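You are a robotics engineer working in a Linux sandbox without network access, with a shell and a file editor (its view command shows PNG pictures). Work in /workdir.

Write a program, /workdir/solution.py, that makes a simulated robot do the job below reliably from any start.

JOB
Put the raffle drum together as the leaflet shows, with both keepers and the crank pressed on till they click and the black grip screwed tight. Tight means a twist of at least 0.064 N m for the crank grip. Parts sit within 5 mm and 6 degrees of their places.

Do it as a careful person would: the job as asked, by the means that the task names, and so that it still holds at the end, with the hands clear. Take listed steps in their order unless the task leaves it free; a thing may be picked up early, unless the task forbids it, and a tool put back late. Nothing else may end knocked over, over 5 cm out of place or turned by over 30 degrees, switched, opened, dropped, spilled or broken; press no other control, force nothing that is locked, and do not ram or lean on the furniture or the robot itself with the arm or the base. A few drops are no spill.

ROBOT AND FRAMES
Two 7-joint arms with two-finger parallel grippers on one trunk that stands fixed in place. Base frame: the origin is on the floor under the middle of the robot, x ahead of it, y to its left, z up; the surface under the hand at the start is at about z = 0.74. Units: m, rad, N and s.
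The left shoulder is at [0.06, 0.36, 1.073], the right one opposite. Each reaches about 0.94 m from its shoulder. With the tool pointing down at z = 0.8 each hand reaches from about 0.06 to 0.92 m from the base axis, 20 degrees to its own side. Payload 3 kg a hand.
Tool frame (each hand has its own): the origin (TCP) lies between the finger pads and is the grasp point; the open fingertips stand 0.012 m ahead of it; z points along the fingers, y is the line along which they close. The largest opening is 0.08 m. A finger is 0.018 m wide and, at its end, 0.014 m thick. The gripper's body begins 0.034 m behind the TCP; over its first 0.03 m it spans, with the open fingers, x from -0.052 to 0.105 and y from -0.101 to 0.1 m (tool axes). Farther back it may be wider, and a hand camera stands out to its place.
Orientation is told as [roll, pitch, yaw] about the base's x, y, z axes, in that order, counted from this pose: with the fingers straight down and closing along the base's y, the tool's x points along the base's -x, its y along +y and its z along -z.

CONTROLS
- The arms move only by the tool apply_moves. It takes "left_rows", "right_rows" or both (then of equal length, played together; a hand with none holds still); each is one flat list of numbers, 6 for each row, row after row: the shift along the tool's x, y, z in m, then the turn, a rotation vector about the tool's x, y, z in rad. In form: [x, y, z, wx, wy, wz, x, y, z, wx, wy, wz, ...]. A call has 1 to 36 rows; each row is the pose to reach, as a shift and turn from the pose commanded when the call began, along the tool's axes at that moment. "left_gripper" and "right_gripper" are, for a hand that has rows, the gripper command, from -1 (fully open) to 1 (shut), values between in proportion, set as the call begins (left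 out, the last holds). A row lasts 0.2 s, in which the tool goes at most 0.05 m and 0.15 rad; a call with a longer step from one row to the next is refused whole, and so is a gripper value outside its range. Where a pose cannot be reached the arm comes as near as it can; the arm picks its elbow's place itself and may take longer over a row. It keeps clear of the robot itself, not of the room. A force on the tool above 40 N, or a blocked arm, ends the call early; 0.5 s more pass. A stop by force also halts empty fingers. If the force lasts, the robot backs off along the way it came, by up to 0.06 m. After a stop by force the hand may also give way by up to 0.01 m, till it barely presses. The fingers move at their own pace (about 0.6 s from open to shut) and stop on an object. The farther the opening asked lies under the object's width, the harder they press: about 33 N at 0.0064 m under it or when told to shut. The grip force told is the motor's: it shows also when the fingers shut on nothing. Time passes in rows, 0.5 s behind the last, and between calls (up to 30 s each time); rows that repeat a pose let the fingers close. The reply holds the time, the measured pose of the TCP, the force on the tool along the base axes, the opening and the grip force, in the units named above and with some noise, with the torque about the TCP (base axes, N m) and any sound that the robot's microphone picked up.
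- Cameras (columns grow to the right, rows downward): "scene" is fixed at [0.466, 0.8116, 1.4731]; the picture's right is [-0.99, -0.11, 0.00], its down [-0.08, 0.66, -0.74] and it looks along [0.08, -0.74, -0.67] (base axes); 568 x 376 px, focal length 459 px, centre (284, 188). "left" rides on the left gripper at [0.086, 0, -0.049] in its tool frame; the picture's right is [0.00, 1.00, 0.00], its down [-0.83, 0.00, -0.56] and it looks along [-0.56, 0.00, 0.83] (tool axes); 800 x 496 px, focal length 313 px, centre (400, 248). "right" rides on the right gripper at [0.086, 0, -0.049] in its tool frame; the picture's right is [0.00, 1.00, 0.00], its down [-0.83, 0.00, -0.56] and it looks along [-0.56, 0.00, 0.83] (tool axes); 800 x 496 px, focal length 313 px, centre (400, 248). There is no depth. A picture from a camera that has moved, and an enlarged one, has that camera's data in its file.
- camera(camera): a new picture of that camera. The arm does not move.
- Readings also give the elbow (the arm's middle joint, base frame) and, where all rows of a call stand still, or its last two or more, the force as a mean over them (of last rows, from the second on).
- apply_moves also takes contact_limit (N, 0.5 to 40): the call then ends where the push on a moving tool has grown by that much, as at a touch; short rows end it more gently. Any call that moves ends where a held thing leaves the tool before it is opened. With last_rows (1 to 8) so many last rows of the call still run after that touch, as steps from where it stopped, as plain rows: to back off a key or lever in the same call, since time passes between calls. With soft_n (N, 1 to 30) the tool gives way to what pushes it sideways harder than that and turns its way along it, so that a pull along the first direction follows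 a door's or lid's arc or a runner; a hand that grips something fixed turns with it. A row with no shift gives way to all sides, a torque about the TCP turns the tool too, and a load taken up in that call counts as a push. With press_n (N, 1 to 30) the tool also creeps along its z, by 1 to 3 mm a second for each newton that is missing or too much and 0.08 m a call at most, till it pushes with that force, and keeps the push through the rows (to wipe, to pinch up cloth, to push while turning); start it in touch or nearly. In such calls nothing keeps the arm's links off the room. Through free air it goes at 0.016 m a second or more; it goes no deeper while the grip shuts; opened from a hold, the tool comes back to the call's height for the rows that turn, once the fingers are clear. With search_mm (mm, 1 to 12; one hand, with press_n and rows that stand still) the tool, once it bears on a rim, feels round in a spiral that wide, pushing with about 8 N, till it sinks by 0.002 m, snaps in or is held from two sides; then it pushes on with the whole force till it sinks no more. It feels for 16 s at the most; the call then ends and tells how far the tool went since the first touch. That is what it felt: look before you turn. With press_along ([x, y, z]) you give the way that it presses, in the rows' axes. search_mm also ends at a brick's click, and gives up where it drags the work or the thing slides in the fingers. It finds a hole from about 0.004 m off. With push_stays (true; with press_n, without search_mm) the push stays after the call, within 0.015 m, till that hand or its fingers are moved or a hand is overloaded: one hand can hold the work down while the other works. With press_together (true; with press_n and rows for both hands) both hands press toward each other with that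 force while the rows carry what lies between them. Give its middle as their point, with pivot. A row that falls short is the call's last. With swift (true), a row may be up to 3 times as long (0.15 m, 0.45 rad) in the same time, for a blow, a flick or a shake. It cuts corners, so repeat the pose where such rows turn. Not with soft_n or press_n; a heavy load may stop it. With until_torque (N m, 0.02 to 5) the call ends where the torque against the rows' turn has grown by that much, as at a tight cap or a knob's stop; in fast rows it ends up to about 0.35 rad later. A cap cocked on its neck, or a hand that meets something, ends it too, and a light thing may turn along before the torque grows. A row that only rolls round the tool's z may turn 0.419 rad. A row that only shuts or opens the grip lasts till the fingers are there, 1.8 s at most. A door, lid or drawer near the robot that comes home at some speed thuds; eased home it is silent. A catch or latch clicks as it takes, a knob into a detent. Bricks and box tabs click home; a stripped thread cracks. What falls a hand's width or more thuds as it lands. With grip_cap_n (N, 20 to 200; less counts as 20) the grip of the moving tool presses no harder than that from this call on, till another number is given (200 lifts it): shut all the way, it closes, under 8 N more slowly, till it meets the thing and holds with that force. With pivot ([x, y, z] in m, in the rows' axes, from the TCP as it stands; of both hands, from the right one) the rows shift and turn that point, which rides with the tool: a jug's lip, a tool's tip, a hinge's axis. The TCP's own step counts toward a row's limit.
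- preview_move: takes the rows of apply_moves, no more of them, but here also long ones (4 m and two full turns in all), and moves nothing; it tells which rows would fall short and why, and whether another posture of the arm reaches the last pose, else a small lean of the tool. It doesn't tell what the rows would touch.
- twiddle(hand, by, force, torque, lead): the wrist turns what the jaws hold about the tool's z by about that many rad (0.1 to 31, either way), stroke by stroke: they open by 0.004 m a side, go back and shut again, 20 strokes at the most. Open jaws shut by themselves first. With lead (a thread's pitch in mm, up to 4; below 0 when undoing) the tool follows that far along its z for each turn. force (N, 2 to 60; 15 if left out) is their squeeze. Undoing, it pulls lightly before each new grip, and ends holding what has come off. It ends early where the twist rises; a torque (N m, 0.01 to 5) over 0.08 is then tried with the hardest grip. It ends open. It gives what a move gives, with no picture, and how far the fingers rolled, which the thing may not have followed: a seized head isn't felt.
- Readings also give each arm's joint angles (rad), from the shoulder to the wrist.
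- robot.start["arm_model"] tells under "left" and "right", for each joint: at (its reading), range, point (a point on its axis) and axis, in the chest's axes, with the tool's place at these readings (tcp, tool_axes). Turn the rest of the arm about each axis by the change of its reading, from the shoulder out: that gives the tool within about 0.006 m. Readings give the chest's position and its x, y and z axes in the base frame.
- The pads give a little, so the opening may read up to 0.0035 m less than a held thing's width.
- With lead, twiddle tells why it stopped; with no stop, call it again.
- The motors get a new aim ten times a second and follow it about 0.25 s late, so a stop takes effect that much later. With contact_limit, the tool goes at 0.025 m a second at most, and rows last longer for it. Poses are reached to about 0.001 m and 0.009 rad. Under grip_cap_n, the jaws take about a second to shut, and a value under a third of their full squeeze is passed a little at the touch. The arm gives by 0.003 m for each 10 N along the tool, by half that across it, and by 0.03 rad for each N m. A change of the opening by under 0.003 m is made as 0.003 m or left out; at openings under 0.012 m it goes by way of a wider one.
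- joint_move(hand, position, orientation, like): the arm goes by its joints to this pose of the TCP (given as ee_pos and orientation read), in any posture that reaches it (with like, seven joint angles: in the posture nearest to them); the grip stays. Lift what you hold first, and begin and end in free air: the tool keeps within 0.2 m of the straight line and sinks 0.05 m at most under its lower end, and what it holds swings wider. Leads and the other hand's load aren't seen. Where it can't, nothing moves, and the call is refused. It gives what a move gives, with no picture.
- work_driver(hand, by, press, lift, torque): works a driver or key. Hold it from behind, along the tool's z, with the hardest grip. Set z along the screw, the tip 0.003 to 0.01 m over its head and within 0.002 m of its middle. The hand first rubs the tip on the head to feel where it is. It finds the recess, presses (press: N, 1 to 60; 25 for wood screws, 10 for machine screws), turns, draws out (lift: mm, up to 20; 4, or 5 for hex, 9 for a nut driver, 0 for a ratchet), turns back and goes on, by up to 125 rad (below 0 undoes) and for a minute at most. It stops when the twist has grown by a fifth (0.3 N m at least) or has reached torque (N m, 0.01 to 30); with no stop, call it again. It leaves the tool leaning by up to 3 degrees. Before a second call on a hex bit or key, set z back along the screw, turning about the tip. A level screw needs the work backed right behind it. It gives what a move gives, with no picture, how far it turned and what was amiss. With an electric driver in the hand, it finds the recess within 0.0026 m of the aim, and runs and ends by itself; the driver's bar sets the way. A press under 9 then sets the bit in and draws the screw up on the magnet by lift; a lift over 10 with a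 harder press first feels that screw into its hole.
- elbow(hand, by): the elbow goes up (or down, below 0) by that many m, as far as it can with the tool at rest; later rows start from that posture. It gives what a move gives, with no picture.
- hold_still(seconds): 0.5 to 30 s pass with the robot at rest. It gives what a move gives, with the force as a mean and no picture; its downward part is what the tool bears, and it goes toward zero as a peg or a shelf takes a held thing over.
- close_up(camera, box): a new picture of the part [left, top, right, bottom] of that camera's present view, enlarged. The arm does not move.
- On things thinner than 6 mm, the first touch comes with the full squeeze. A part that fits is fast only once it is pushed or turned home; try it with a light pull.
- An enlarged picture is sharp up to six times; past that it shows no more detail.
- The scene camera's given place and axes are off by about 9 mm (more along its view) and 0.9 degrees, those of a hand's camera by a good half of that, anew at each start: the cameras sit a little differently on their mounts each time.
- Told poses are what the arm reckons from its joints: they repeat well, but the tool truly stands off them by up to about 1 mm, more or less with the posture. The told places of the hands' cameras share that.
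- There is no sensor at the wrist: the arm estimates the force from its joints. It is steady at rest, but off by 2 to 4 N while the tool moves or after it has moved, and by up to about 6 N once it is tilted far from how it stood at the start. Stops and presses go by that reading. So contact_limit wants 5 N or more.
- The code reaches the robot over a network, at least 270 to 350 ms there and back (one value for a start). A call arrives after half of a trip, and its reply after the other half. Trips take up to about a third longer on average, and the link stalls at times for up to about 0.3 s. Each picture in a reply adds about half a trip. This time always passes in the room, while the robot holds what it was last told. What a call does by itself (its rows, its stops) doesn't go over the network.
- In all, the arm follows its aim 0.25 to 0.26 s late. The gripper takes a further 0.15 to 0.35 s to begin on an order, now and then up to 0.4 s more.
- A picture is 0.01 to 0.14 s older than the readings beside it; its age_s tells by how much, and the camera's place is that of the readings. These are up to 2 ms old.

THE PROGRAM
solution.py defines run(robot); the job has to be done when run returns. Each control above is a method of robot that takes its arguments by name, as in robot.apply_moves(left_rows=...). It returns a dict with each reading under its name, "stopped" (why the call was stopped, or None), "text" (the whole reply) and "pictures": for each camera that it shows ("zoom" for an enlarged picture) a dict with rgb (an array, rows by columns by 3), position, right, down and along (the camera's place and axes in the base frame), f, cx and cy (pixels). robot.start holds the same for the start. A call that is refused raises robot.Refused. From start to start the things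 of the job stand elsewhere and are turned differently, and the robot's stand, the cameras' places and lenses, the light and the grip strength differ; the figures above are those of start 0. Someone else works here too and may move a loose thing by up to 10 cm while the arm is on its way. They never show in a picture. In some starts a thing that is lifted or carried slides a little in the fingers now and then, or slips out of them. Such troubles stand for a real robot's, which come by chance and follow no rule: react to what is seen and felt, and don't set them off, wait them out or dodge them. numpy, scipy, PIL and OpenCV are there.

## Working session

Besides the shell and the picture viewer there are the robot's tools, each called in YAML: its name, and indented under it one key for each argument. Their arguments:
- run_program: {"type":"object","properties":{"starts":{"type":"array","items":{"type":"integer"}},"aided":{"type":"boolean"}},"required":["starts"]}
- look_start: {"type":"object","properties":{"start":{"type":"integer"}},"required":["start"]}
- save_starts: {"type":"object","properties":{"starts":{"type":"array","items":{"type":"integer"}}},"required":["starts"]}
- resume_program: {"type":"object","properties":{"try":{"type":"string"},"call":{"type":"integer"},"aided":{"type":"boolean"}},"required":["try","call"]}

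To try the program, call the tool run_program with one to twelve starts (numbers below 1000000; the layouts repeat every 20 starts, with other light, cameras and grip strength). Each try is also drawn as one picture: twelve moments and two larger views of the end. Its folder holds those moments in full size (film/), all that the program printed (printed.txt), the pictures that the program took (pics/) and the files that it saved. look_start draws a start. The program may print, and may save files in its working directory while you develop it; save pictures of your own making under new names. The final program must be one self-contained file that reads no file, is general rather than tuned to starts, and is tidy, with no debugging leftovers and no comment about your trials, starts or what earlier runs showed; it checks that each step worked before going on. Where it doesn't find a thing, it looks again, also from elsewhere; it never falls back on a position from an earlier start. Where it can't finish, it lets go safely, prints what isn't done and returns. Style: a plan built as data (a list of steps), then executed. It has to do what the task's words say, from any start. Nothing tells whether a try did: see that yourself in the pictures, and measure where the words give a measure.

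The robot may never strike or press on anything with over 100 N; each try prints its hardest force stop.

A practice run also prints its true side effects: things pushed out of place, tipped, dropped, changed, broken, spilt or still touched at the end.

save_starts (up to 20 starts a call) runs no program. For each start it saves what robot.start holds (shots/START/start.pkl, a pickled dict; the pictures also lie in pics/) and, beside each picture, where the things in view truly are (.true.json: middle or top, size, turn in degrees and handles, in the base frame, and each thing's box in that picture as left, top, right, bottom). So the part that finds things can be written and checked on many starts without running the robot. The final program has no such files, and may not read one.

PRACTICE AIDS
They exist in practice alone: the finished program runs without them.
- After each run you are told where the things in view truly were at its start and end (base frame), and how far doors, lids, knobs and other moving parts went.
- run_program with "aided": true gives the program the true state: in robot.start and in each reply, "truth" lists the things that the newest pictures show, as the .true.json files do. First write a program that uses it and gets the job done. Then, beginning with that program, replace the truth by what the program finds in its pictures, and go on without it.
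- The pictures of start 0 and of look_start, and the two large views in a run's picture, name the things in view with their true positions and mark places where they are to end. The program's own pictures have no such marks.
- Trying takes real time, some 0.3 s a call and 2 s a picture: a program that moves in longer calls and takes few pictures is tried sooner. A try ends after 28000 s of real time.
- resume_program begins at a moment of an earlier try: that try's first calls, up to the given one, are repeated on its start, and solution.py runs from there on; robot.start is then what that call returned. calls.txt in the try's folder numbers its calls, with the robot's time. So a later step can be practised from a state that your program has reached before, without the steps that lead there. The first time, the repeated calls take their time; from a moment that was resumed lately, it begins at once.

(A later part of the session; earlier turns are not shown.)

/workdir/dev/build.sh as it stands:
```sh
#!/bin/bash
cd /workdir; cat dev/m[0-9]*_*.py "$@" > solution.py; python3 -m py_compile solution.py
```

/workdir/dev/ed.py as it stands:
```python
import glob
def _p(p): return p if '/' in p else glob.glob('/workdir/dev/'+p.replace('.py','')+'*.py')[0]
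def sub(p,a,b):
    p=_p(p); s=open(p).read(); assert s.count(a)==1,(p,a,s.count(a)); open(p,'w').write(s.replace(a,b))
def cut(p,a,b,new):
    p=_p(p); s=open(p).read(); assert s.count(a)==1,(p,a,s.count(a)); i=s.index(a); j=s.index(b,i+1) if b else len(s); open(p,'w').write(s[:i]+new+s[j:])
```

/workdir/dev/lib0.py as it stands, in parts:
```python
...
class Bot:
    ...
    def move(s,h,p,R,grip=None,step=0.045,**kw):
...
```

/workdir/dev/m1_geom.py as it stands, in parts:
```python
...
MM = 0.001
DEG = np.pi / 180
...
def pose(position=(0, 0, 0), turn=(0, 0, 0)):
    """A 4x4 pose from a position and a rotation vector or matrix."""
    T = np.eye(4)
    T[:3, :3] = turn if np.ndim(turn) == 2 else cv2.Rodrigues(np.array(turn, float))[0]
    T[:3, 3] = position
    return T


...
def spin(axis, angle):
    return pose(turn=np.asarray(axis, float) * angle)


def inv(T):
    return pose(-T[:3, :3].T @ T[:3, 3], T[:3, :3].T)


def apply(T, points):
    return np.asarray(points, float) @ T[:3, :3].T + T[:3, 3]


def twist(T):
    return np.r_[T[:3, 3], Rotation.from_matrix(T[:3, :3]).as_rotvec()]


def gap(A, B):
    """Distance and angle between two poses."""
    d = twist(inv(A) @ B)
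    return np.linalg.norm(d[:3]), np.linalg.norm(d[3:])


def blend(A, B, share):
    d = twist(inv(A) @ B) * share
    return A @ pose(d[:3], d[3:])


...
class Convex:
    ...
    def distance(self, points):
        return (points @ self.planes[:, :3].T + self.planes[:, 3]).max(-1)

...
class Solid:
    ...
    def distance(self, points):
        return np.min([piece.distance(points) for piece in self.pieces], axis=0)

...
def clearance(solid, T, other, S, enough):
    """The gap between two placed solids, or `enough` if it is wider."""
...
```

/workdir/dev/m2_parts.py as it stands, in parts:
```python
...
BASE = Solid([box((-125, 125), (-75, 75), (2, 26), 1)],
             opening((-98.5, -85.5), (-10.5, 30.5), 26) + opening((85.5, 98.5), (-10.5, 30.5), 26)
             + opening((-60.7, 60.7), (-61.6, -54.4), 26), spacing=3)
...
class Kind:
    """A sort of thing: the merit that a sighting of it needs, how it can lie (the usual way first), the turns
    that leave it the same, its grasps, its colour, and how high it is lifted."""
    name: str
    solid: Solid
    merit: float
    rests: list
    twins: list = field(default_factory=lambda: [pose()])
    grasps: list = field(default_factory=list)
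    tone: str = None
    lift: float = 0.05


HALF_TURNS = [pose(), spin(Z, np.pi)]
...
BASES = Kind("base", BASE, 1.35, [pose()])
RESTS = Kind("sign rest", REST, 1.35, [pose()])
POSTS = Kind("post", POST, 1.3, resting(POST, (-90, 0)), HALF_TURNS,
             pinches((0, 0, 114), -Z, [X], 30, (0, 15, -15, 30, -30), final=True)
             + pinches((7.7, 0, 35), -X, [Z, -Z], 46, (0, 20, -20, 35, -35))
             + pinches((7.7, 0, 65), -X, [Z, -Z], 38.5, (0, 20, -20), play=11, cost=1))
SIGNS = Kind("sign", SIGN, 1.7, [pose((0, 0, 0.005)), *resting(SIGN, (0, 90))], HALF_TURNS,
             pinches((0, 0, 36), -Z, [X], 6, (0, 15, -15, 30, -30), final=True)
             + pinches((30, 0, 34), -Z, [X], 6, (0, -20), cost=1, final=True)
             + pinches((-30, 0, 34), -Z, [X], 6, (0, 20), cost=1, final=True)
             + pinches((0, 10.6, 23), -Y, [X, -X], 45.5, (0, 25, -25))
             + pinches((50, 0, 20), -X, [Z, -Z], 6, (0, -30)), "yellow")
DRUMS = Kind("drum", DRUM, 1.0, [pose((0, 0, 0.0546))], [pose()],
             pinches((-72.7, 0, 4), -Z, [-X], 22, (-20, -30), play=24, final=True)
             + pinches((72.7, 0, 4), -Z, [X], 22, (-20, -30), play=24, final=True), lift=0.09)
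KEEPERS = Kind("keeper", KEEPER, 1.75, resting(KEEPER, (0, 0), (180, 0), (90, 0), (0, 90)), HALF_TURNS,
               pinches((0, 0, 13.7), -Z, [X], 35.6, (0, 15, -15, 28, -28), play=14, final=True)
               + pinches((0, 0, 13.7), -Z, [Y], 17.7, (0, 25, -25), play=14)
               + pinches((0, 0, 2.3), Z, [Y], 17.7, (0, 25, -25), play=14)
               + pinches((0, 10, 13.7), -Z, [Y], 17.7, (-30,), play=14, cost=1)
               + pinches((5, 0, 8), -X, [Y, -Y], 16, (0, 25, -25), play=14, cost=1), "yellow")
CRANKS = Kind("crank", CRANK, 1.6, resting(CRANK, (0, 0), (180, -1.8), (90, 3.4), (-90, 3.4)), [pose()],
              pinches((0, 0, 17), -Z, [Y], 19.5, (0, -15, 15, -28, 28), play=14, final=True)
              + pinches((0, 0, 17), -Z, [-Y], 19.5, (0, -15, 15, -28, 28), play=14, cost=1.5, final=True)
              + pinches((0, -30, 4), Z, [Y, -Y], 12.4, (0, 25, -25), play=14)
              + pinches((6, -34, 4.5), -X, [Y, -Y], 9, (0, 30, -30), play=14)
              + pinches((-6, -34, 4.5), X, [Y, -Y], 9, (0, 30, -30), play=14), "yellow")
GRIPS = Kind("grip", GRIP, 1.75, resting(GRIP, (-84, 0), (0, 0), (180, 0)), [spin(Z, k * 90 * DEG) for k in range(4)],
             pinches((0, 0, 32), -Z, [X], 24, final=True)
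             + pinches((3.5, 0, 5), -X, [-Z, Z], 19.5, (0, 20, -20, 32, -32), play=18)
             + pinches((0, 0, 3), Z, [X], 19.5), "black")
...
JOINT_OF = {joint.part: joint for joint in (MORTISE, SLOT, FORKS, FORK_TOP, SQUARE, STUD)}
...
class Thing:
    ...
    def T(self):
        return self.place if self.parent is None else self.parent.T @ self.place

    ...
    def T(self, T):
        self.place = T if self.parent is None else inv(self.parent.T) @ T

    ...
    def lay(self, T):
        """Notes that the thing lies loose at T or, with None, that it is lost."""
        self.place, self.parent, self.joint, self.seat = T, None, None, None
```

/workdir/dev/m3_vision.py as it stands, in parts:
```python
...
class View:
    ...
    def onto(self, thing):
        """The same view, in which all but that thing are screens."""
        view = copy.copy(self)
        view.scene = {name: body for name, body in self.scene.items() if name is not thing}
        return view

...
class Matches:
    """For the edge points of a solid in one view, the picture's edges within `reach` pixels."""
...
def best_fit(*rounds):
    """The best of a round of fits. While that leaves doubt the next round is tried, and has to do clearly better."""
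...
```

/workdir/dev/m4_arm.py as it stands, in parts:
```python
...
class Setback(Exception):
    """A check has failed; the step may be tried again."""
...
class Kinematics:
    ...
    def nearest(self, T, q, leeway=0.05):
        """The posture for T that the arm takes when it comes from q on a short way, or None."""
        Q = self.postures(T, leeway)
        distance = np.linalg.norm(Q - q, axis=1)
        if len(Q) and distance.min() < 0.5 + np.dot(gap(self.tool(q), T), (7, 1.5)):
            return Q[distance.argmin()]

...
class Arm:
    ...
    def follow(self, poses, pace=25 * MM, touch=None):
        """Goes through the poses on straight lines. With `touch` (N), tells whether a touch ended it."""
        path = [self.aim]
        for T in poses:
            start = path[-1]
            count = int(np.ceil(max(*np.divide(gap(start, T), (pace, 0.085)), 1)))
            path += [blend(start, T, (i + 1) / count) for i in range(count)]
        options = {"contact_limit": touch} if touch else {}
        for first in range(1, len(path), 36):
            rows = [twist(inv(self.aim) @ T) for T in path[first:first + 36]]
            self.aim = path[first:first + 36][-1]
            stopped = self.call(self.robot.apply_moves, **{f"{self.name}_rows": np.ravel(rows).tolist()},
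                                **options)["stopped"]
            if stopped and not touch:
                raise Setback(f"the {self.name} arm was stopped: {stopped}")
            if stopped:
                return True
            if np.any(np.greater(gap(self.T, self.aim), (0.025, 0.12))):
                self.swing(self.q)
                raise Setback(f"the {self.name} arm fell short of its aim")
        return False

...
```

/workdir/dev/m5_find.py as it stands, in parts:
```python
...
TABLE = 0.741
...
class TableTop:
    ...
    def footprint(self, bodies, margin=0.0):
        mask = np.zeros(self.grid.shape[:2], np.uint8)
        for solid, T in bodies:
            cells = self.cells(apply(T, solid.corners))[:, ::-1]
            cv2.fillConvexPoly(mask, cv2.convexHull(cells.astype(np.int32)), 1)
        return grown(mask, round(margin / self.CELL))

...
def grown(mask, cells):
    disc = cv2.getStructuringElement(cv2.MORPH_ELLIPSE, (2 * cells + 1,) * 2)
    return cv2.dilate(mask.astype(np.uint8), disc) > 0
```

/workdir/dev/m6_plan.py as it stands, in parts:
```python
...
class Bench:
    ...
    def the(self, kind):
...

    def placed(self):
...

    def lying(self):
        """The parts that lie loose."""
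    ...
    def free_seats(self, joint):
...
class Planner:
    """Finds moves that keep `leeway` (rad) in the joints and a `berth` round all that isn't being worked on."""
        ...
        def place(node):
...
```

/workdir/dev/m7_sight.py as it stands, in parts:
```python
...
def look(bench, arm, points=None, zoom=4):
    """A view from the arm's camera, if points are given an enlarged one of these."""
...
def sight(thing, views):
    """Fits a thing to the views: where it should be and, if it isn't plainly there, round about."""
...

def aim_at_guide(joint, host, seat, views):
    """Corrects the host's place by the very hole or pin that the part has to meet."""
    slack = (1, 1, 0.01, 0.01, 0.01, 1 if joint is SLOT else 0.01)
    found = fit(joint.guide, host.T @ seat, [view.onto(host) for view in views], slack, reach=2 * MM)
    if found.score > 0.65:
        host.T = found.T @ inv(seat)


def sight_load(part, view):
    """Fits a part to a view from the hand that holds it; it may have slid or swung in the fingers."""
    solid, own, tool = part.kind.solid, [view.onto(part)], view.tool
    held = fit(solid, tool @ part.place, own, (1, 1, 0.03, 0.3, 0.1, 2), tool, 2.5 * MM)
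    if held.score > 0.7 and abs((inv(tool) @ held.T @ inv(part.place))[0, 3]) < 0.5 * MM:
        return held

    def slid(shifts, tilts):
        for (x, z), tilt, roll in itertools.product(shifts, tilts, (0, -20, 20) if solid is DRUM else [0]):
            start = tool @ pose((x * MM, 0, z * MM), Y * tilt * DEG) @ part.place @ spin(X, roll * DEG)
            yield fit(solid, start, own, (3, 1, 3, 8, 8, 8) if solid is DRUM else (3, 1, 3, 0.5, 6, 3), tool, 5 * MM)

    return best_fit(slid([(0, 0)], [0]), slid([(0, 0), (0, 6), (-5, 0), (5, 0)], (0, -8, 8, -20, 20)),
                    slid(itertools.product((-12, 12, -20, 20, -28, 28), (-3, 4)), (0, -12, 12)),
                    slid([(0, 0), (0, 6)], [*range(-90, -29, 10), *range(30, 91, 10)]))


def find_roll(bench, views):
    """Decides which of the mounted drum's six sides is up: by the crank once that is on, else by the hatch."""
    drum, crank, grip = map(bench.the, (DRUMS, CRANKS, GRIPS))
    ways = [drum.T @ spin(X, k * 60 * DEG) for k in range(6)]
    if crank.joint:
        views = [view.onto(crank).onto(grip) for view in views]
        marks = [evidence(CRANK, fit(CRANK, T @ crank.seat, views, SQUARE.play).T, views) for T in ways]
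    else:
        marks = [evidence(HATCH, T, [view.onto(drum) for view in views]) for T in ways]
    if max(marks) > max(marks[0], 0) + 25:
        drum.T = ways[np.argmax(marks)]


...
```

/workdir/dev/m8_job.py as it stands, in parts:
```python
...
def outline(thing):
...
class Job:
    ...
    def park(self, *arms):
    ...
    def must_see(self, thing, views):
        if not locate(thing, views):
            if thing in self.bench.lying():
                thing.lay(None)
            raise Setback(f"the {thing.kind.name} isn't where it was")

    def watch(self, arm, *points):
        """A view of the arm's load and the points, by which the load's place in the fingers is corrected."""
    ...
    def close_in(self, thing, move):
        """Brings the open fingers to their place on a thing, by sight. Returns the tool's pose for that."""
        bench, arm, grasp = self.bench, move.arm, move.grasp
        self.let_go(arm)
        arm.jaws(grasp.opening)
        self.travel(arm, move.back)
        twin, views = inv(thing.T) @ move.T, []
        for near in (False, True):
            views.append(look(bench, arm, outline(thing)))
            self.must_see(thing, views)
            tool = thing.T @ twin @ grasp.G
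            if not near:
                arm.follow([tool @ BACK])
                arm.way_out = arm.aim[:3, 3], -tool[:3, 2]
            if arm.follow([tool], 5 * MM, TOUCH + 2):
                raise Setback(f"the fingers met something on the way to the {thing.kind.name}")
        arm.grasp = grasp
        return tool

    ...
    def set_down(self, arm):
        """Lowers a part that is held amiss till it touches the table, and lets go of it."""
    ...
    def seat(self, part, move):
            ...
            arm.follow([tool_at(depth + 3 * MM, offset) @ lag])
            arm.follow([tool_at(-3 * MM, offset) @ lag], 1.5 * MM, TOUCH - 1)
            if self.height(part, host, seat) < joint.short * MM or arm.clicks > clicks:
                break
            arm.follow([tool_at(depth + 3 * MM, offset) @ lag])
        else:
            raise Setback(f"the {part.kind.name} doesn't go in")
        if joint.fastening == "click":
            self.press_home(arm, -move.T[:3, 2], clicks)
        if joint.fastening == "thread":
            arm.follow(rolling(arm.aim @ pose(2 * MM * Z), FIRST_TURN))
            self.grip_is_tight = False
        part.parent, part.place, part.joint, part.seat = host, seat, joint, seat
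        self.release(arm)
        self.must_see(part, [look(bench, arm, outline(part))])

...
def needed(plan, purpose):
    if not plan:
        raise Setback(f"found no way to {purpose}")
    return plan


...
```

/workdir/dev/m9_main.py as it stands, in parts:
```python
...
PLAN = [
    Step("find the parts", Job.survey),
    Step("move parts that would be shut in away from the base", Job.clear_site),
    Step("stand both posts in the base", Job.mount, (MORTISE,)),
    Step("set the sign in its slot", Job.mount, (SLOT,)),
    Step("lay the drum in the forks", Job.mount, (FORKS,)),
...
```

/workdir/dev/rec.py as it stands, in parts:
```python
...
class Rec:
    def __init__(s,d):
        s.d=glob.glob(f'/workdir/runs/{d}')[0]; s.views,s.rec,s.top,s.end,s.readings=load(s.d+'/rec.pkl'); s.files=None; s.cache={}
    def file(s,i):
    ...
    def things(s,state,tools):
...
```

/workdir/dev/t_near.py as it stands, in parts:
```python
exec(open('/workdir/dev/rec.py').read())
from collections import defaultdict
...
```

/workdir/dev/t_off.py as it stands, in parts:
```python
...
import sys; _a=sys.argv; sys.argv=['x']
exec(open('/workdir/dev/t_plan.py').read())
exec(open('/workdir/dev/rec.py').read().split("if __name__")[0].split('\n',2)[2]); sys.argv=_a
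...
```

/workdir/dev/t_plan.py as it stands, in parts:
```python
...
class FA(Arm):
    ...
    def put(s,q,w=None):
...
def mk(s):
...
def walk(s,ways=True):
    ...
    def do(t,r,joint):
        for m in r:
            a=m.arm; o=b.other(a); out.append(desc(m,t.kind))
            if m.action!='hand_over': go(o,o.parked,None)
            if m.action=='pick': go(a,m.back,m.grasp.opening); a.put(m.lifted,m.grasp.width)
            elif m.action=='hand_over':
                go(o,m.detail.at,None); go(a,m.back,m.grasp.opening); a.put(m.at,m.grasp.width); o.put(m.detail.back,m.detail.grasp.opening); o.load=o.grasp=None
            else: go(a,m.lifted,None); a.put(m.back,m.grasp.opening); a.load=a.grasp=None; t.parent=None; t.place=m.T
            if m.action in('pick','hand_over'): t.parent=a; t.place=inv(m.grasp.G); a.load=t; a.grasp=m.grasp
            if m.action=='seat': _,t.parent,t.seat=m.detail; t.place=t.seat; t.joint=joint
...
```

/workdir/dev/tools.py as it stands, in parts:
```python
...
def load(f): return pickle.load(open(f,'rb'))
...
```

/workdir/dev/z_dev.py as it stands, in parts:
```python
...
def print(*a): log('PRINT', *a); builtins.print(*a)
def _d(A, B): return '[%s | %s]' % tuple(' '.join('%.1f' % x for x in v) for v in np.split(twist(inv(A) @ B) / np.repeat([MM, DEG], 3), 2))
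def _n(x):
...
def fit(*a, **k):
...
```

View /workdir/pics/a.png

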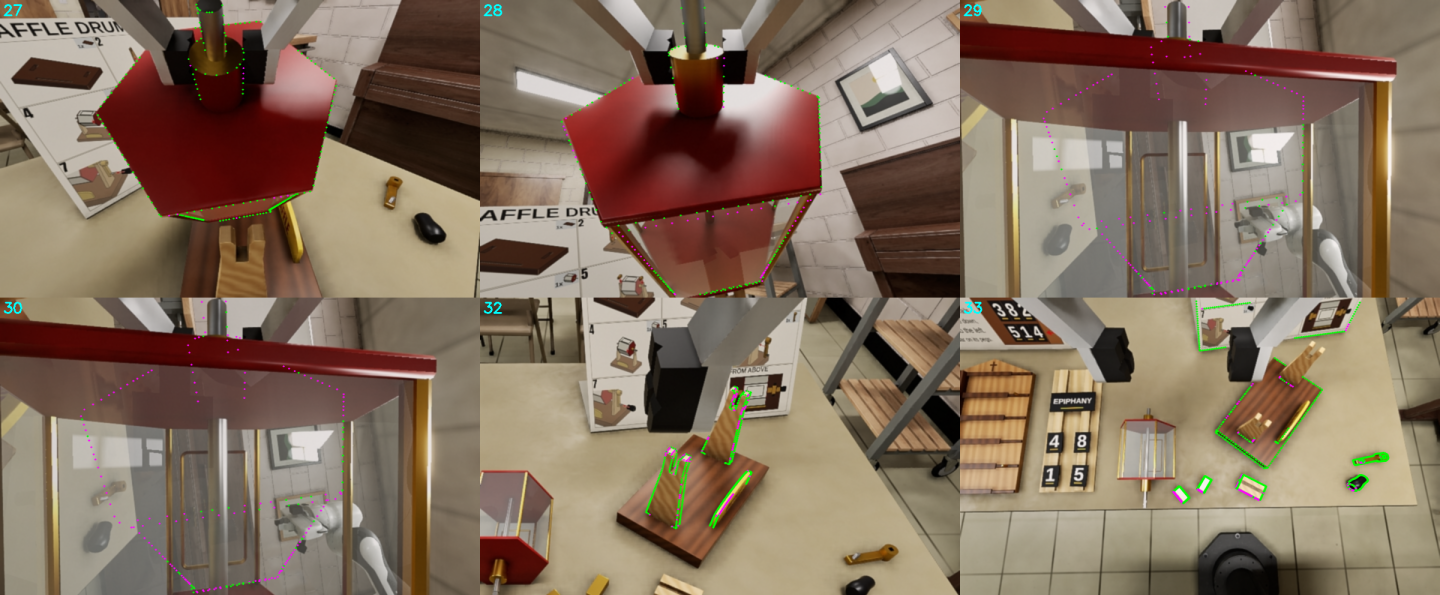

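```bash
cd /workdir && export OMP_NUM_THREADS=1 OPENBLAS_NUM_THREADS=1 && python3 - <<'E'
exec(open('dev/ed.py').read())
sub('m8','''        twin, views = inv(thing.T) @ move.T, []
        for near in (False, True):
            views.append(look(bench, arm, outline(thing)))
            self.must_see(thing, views)
''','''        twin, views = inv(thing.T) @ move.T, []
        for near in (False, True):
            view = look(bench, arm, outline(thing))
            if in_sight(thing, view):
                views.append(view)
                self.must_see(thing, views[-1:])
                self.must_see(thing, views)
''')
sub('m8','''            if thing in self.bench.lying():
                thing.lay(None)
''','''            if thing in self.bench.lying():
                thing.lay(None)
            if thing.parent in self.bench.arms:
                self.set_down(thing.parent)
''')
sub('m7','''def aim_at_guide(''','''def in_sight(thing, view):
    return Matches(view.onto(thing), *thing.body, 1).share > 0.2


def aim_at_guide(''')
cut('m7','def sight_load','def find_roll','''def sight_load(part, view):
    """Fits a part to a view from the hand that holds it; it may have slid, swung or rolled in the fingers."""
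    solid, axis, own, tool = part.kind.solid, part.kind.axis, [view.onto(part)], view.tool
    slack, rolls = ((3, 1, 3, 0.5, 6, 3), [pose()]) if axis is None else (
        (3, 1, 3, 8, 8, 8), [spin(axis, roll * DEG) for roll in (0, -16, 16)])
    held = fit(solid, tool @ part.place, own, (1, 1, 0.03, 0.3, 0.1, 2), tool, 2.5 * MM)
    eased = fit(solid, held.T, own, slack, tool, 1.5 * MM)
    if held.score > max(0.7, eased.score - 0.1) and abs((inv(tool) @ held.T @ inv(part.place))[0, 3]) < 0.5 * MM:
        return held

    def slid(shifts, tilts):
        for (x, z), tilt, roll in itertools.product(shifts, tilts, rolls):
            start = tool @ pose((x * MM, 0, z * MM), Y * tilt * DEG) @ part.place @ roll
            yield fit(solid, start, own, slack, tool, 5 * MM)

    return best_fit([eased, *slid([(0, 0)], [0])], slid([(0, 0), (0, 6), (-5, 0), (5, 0)], (0, -8, 8, -20, 20)),
                    slid(itertools.product((-12, 12, -20, 20, -28, 28), (-3, 4)), (0, -12, 12)),
                    slid([(0, 0), (0, 6)], [*range(-90, -29, 10), *range(30, 91, 10)]))


''')
sub('m2','''    that leave it the same, its grasps, its colour, and how high it is lifted."""''','''    that leave it the same, its grasps, its colour, how high it is lifted, and the axis of its round hub."""''')
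sub('m2','''    lift: float = 0.05
''','''    lift: float = 0.05
    axis: np.ndarray = None
''')
sub('m2','play=24, final=True), lift=0.09)','play=24, final=True), lift=0.09, axis=X)')
sub('m2','''(0, 30, -30), play=14), "yellow")''','''(0, 30, -30), play=14), "yellow", axis=Z)''')
E
cat > dev/t_load.py <<'E'
exec(open('/workdir/dev/rec.py').read())
def d(A,B): return '[%s | %s]' % tuple(' '.join('%.1f' % x for x in v) for v in np.split(twist(B@inv(A)) / np.repeat([MM, DEG], 3), 2))
for run in sys.argv[1:]:
  for dd in sorted(glob.glob('/workdir/runs/'+run)):
    R=Rec(os.path.basename(dd))
    for kind,k,vs,st,P,sc in R.rec:
        if kind!='load': continue
        i=vs[0]; T=R.things(st,R.views[i]['tools']); v=R.view(i,T); part=T[k]
        f=sight_load(part,v); Q=inv(v.tool)@f.T
        c=part.kind.solid.corners
        if np.abs(apply(P,c)-apply(Q,c)).max()>1.5*MM: print(dd[-11:],i,part.kind.name,'log %.2f'%sc,d(part.place,P),'new %.2f'%f.score,d(part.place,Q))
    R.cache.clear()
E
python3 dev/t_load.py '027_start*' > /tmp/a.txt & python3 dev/t_load.py '026_start*' > /tmp/b.txt; wait; cat /tmp/a.txt /tmp/b.txt | sort -s -k3,3 | sed 's/-0\.0/0/g; s/\b0\.0\b/0/g; s/_start/ /'
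```

```text
027 67 164 crank log 0.72 [-6.0 0.2 6.6 | 0 40.7 -0.5] new 0.77 [-1.2 0 0.4 | 0.1 -0.8 -11.3]
027 64 29 drum log 0.25 [0 -1.5 -2.0 | -0.3 -1.0 1.6] new 0.62 [1.0 -2.6 -1.0 | 3.6 46.3 11.4]
027 64 30 drum log 0.26 [0.5 -0.7 -3.0 | 0.1 -1.3 1.6] new 0.62 [1.0 -2.6 -1.0 | 3.5 46.3 11.4]
026 42 63 grip log 0.90 [-0.1 0 -0.5 | 0 0.9 0.5] new 0.91 [-1.1 -0.1 0.2 | 0 2.5 -1.0]
026 43 98 grip log 0.78 [-0.2 0 0 | 0 0 -0.4] new 0.91 [-1.6 0 0.7 | 0 -0.7 -0.7]
026 52 90 grip log 0.76 [-0.7 0 -0.7 | 0 1.0 0.1] new 0.81 [-0.7 0 -0.4 | 0 -2.4 0.9]
027 67 144 keeper log 0.88 [-0.1 -0.1 0 | 0.2 0 0.3] new 0.99 [-1.8 0.1 1.1 | -0.1 -0.7 -0.4]
026 41 51 keeper log 0.84 [-0.1 0 0 | 0 0 0.2] new 0.96 [-1.7 -0.2 0.9 | 0 -0.4 -0.2]
026 52 36 keeper log 0.82 [0.1 0.1 0 | 0.2 0 0.3] new 0.98 [-1.5 -0.1 0.9 | 0.3 -0.4 0.4]
027 69 17 post log 0.77 [-0.7 0.1 -0.1 | -0.1 3.3 -0.1] new 0.90 [0.5 0.1 -0.5 | -0.1 0.3 0.3]
027 69 18 post log 0.70 [-0.2 0 0 | 0.1 0 0.1] new 0.89 [1.2 0.1 -0.4 | 0.1 -2.9 0.2]
026 41 15 post log 0.62 [-0.9 -2.2 -0.5 | 0.3 -4.9 1.1] new 0.87 [-14.6 -0.1 1.3 | 0 -0.1 0.1]
026 41 16 post log 0.50 [-1.5 -1.6 0.2 | 0 -0.7 1.2] new 0.87 [-14.7 0 1.3 | 0 -0.1 0.1]
027 65 49 sign log 0.87 [1.4 0.1 -0.8 | 0.1 -1.7 0.2] new 0.93 [-0.5 0 -3.0 | 0.1 0.1 0.4]
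```

```bash
cd /workdir && export OMP_NUM_THREADS=1 OPENBLAS_NUM_THREADS=1 && python3 - <<'E'
exec(open('dev/ed.py').read())
sub('m7','''    eased = fit(solid, held.T, own, slack, tool, 1.5 * MM)
    if held.score > max(0.7, eased.score - 0.1) and''','''    if held.score > 0.7 and''')
sub('m7','''    return best_fit([eased, *slid([(0, 0)], [0])], slid([(0, 0), (0, 6), (-5, 0), (5, 0)], (0, -8, 8, -20, 20)),
''','''    return best_fit([fit(solid, held.T, own, slack, tool, 1.5 * MM), *slid([(0, 0)], [0])],
                    slid([(0, 0), (0, 6), (-5, 0), (5, 0)], (0, -8, 8, -20, 20)),
''')
E
cat > dev/t_job.py <<'E'
# the real Job on ideal arms and ideal sight. usage: t_job.py mode seeds...   mode: plain | move | drop
import sys; _a=sys.argv; sys.argv=['x']
exec(open('/workdir/dev/t_plan.py').read()); sys.argv=_a
import types, traceback
class Rob:
    class Refused(Exception): pass
    def twiddle(s,**k): return dict(stopped='twist',text='')
class IA(FA):
    def follow(s,poses,pace=0,touch=None):
        for T in poses:
            A=s.aim; n=int(np.ceil(max(*np.divide(gap(A,T),(0.025,0.15)),1)))
            for i in range(n):
                q=s.kin.nearest(blend(A,T,(i+1)/n),s.q,0.0)
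                if q is None: s.aim=s.T; raise Setback('fell short')
                s.put(q)
            s.aim=T
        if sys._getframe(1).f_code.co_name=='press_home': s.clicks+=1
        return sys._getframe(1).f_code.co_name in('steady','touch_top','pull')
    def jaws(s,o): s.put(s.q,o or (s.grasp.width if s.grasp else 0))
    def swing(s,q): s.put(q); s.aim=s.T
class IJ(Job):
    def survey(s):
        s.park(); s.hatch_is_known=True; s.bench.the(BASES).place[2,3]=TABLE
        for t,T in s.lost.items(): t.lay(T)
        s.lost={}
    def must_see(s,*a): pass
    def watch(s,arm,*a): return types.SimpleNamespace(camera=arm.T)
    def inspect(s): s.park()
def look(*a,**k): pass
def in_sight(*a): return False
def aim_at_guide(*a): pass
OUT=[]
def _t(name):
    f=getattr(Job,name)
    def g(s,*a,**k):
        m=next((x for x in a if isinstance(x,Move)),None)
        if name=='pick' and s.event and a[0].kind is s.event[1]:
            s.event[2]-=1
            if s.event[2]<0: s.happen(a[0],m)
        if name not in('pick','seat','hand_over') or m.cost>3: OUT.append(name[:4]+(':'+a[0].kind.name[0] if a and isinstance(a[0],Thing) else '')+('(%.0f)'%m.cost if m and m.cost>3 else ''))
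        r=f(s,*a,**k)
        if name=='seat': OUT.append(a[0].kind.name[0].upper()+'|')
        return r
    setattr(IJ,name,g)
for n in 'pick hand_over put seat make_room set_down pull'.split():
    if hasattr(Job,n): _t(n)
def happen(s,t,m):
    mode,b,rng=s.event[0],s.bench,s.rng; s.event=None; base=b.the(BASES); j=JOINT_OF[t.kind]
    host,seat=b.free_seats(j)[0]; goal=(host.T@seat)[:2,3]
    for _ in range(300):
        if mode=='move': a=rng.uniform(0,7); T=pose(np.r_[np.cos(a),np.sin(a),0]*rng.uniform(0.04,0.1))@t.T
        else:
            at=apply(t.T,t.kind.solid.centre)[:2]; at=at+(goal-at)*rng.uniform(0,1)+rng.normal(0,0.035,2)
            rests=t.kind.rests[t.kind is SIGNS:]
            T=pose((*at,TABLE),Z*rng.uniform(0,7))@rests[rng.integers(len(rests))]
            if BASE.distance(apply(inv(base.T),[(*at,TABLE+0.014)]))[0]<-0.003: T=pose(0.0262*Z)@T
        if all(clearance(t.kind.solid,T,*o.body,0.01)>(0.003 if mode=='move' else -0.0005) for o in b.placed() if o is not t and not(o.kind is RESTS and t.kind is SIGNS and mode=='move')) and (b.top.bare|(mode=='drop')&~b.top.clutter&grown(b.top.bare,3))[b.top.footprint([(t.kind.solid,T)])].all(): break
    if t.kind is SIGNS and mode=='move': b.the(RESTS).place=T@inv(SIGNS.rests[0])
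    OUT.append('*%s%s*'%(t.kind.name,np.round(apply(inv(base.T)@T,t.kind.solid.centre)*1000).astype(int).tolist())); s.lost[t]=T; t.lay(None); s.hit=t
    raise Setback('event')
IJ.happen=happen
def job(mode,seed,kind=None):
    j=IJ.__new__(IJ); j.bench=b=mk(seed if mode=='plain' else seed%20); j.planner=Planner(b); j.hatch_is_known=j.grip_is_tight=False; j.lost={}
    for a in b.arms: a.__class__=IA; a.robot=Rob(); a.aim=a.T
    j.rng=np.random.default_rng(seed); kinds=[POSTS,POSTS,SIGNS,DRUMS,KEEPERS,KEEPERS,CRANKS,GRIPS]; i=j.rng.integers(8)
    j.event=None if mode=='plain' else [mode,kinds[i],int(i in(1,5))]
    OUT[:]=[]; t0=time.time(); bad=0; ok=False
    while bad<3 and not ok:
        try:
            for st in PLAN: getattr(j,st.skill.__name__)(*st.arguments)
            ok=True
        except Setback as e:
            if str(e)!='event': bad+=1; OUT.append('!'+str(e).replace('found no way to','no')+'!')
        except Exception: OUT.append(traceback.format_exc()[-600:]); break
    print(seed,'ok' if ok and not bad else 'rough' if ok else 'FAIL',' '.join(OUT),'%.0fs'%(time.time()-t0),flush=True); return j
if sys.argv[0].endswith('t_job.py'):
    for s in sys.argv[2:]: job(sys.argv[1],int(s))
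E
cat > dev/jb.sh <<'E'
#!/bin/bash
# dev/jb.sh mode seeds...
export OMP_NUM_THREADS=1 OPENBLAS_NUM_THREADS=1; cd /workdir; m=$1; shift
echo "$@" | xargs -n 1 -P 2 timeout 400 python3 dev/t_job.py $m 2>&1
E
chmod +x dev/jb.sh; time dev/jb.sh plain 0 4 5 9
```

```text
0 ok P| P| S| D| K| K| C| G| 19s
4 ok P| P| S| D| K| K| make make C| G| 20s
9 FAIL P| P| S| !fell short! !fell short! seat:d(5) !fell short! 13s
5 ok P| P| S| D| K| K| make put:c C| G| 34s
real	0m53.839s
user	1m23.560s
sys	0m0.636s
```

```bash
cd /workdir && export OMP_NUM_THREADS=1 OPENBLAS_NUM_THREADS=1 && sed -i "s/if q is None: s.aim=s.T; raise Setback('fell short')/if q is None: s.aim=s.T; raise Setback('short %s:%d %s %s'%(sys._getframe(1).f_code.co_name,sys._getframe(1).f_lineno,s.q.round(2),np.round(gap(s.T,T),3)))/" dev/t_job.py && dev/jb.sh plain 9; python3 - <<'E'
exec(open('dev/tools.py').read())
st=load('shots/0/start.pkl'); print(np.array(st['arm_model']['left']['range']).T)
E
```

```text
9 FAIL P| P| S| !short seat:224 [ 0.14 -0.05  0.25  2.59  0.66  0.45 -1.41] [0.021 0.   ]! !short seat:224 [ 0.14 -0.05  0.25  2.59  0.66  0.45 -1.41] [0.021 0.   ]! seat:d(5) !short seat:224 [ 0.14 -0.05  0.25  2.59  0.66  0.45 -1.41] [0.021 0.   ]! 13s
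[[-2.862 -1.728 -2.862  0.105 -2.862 -0.576 -3.648]
 [ 2.862  1.728  2.862  3.037  2.862  3.124  2.077]]
```

```bash
cd /workdir && export OMP_NUM_THREADS=1 OPENBLAS_NUM_THREADS=1 && python3 - <<'E'
s=open('dev/t_job.py').read()
s=s.replace("q=s.kin.nearest(blend(A,T,(i+1)/n),s.q,0.0)","q=dls(s.kin,blend(A,T,(i+1)/n),s.q)")
s=s.replace("class IA(FA):",'''def dls(k,T,q):
    for _ in range(25):
        A=k.tool(q); e=twist(inv(A)@T)
        if np.abs(e).max()<3e-4: return q
        J=np.array([twist(inv(A)@k.tool(q+1e-4*d))/1e-4 for d in np.eye(7)]).T
        w=np.minimum(q-k.low,k.high-q).clip(0.01,0.3)/0.3; Jw=J*w
        q=(q+w*(Jw.T@np.linalg.solve(Jw@Jw.T+1e-5*np.eye(6),e))).clip(k.low+0.02,k.high-0.02)
class IA(FA):''')
open('dev/t_job.py','w').write(s)
E
dev/jb.sh plain 9 1; (dev/jb.sh move $(seq 100 139) > /tmp/move.txt; dev/jb.sh drop $(seq 200 239) > /tmp/drop.txt) > /dev/null 2>&1 &
dev/build.sh dev/z_dev.py
```

```text
9 ok P| P| S| D| K| K| make C| G| 23s
1 ok P| P| S| D| K| K| put:c C| put:g G| 25s
```

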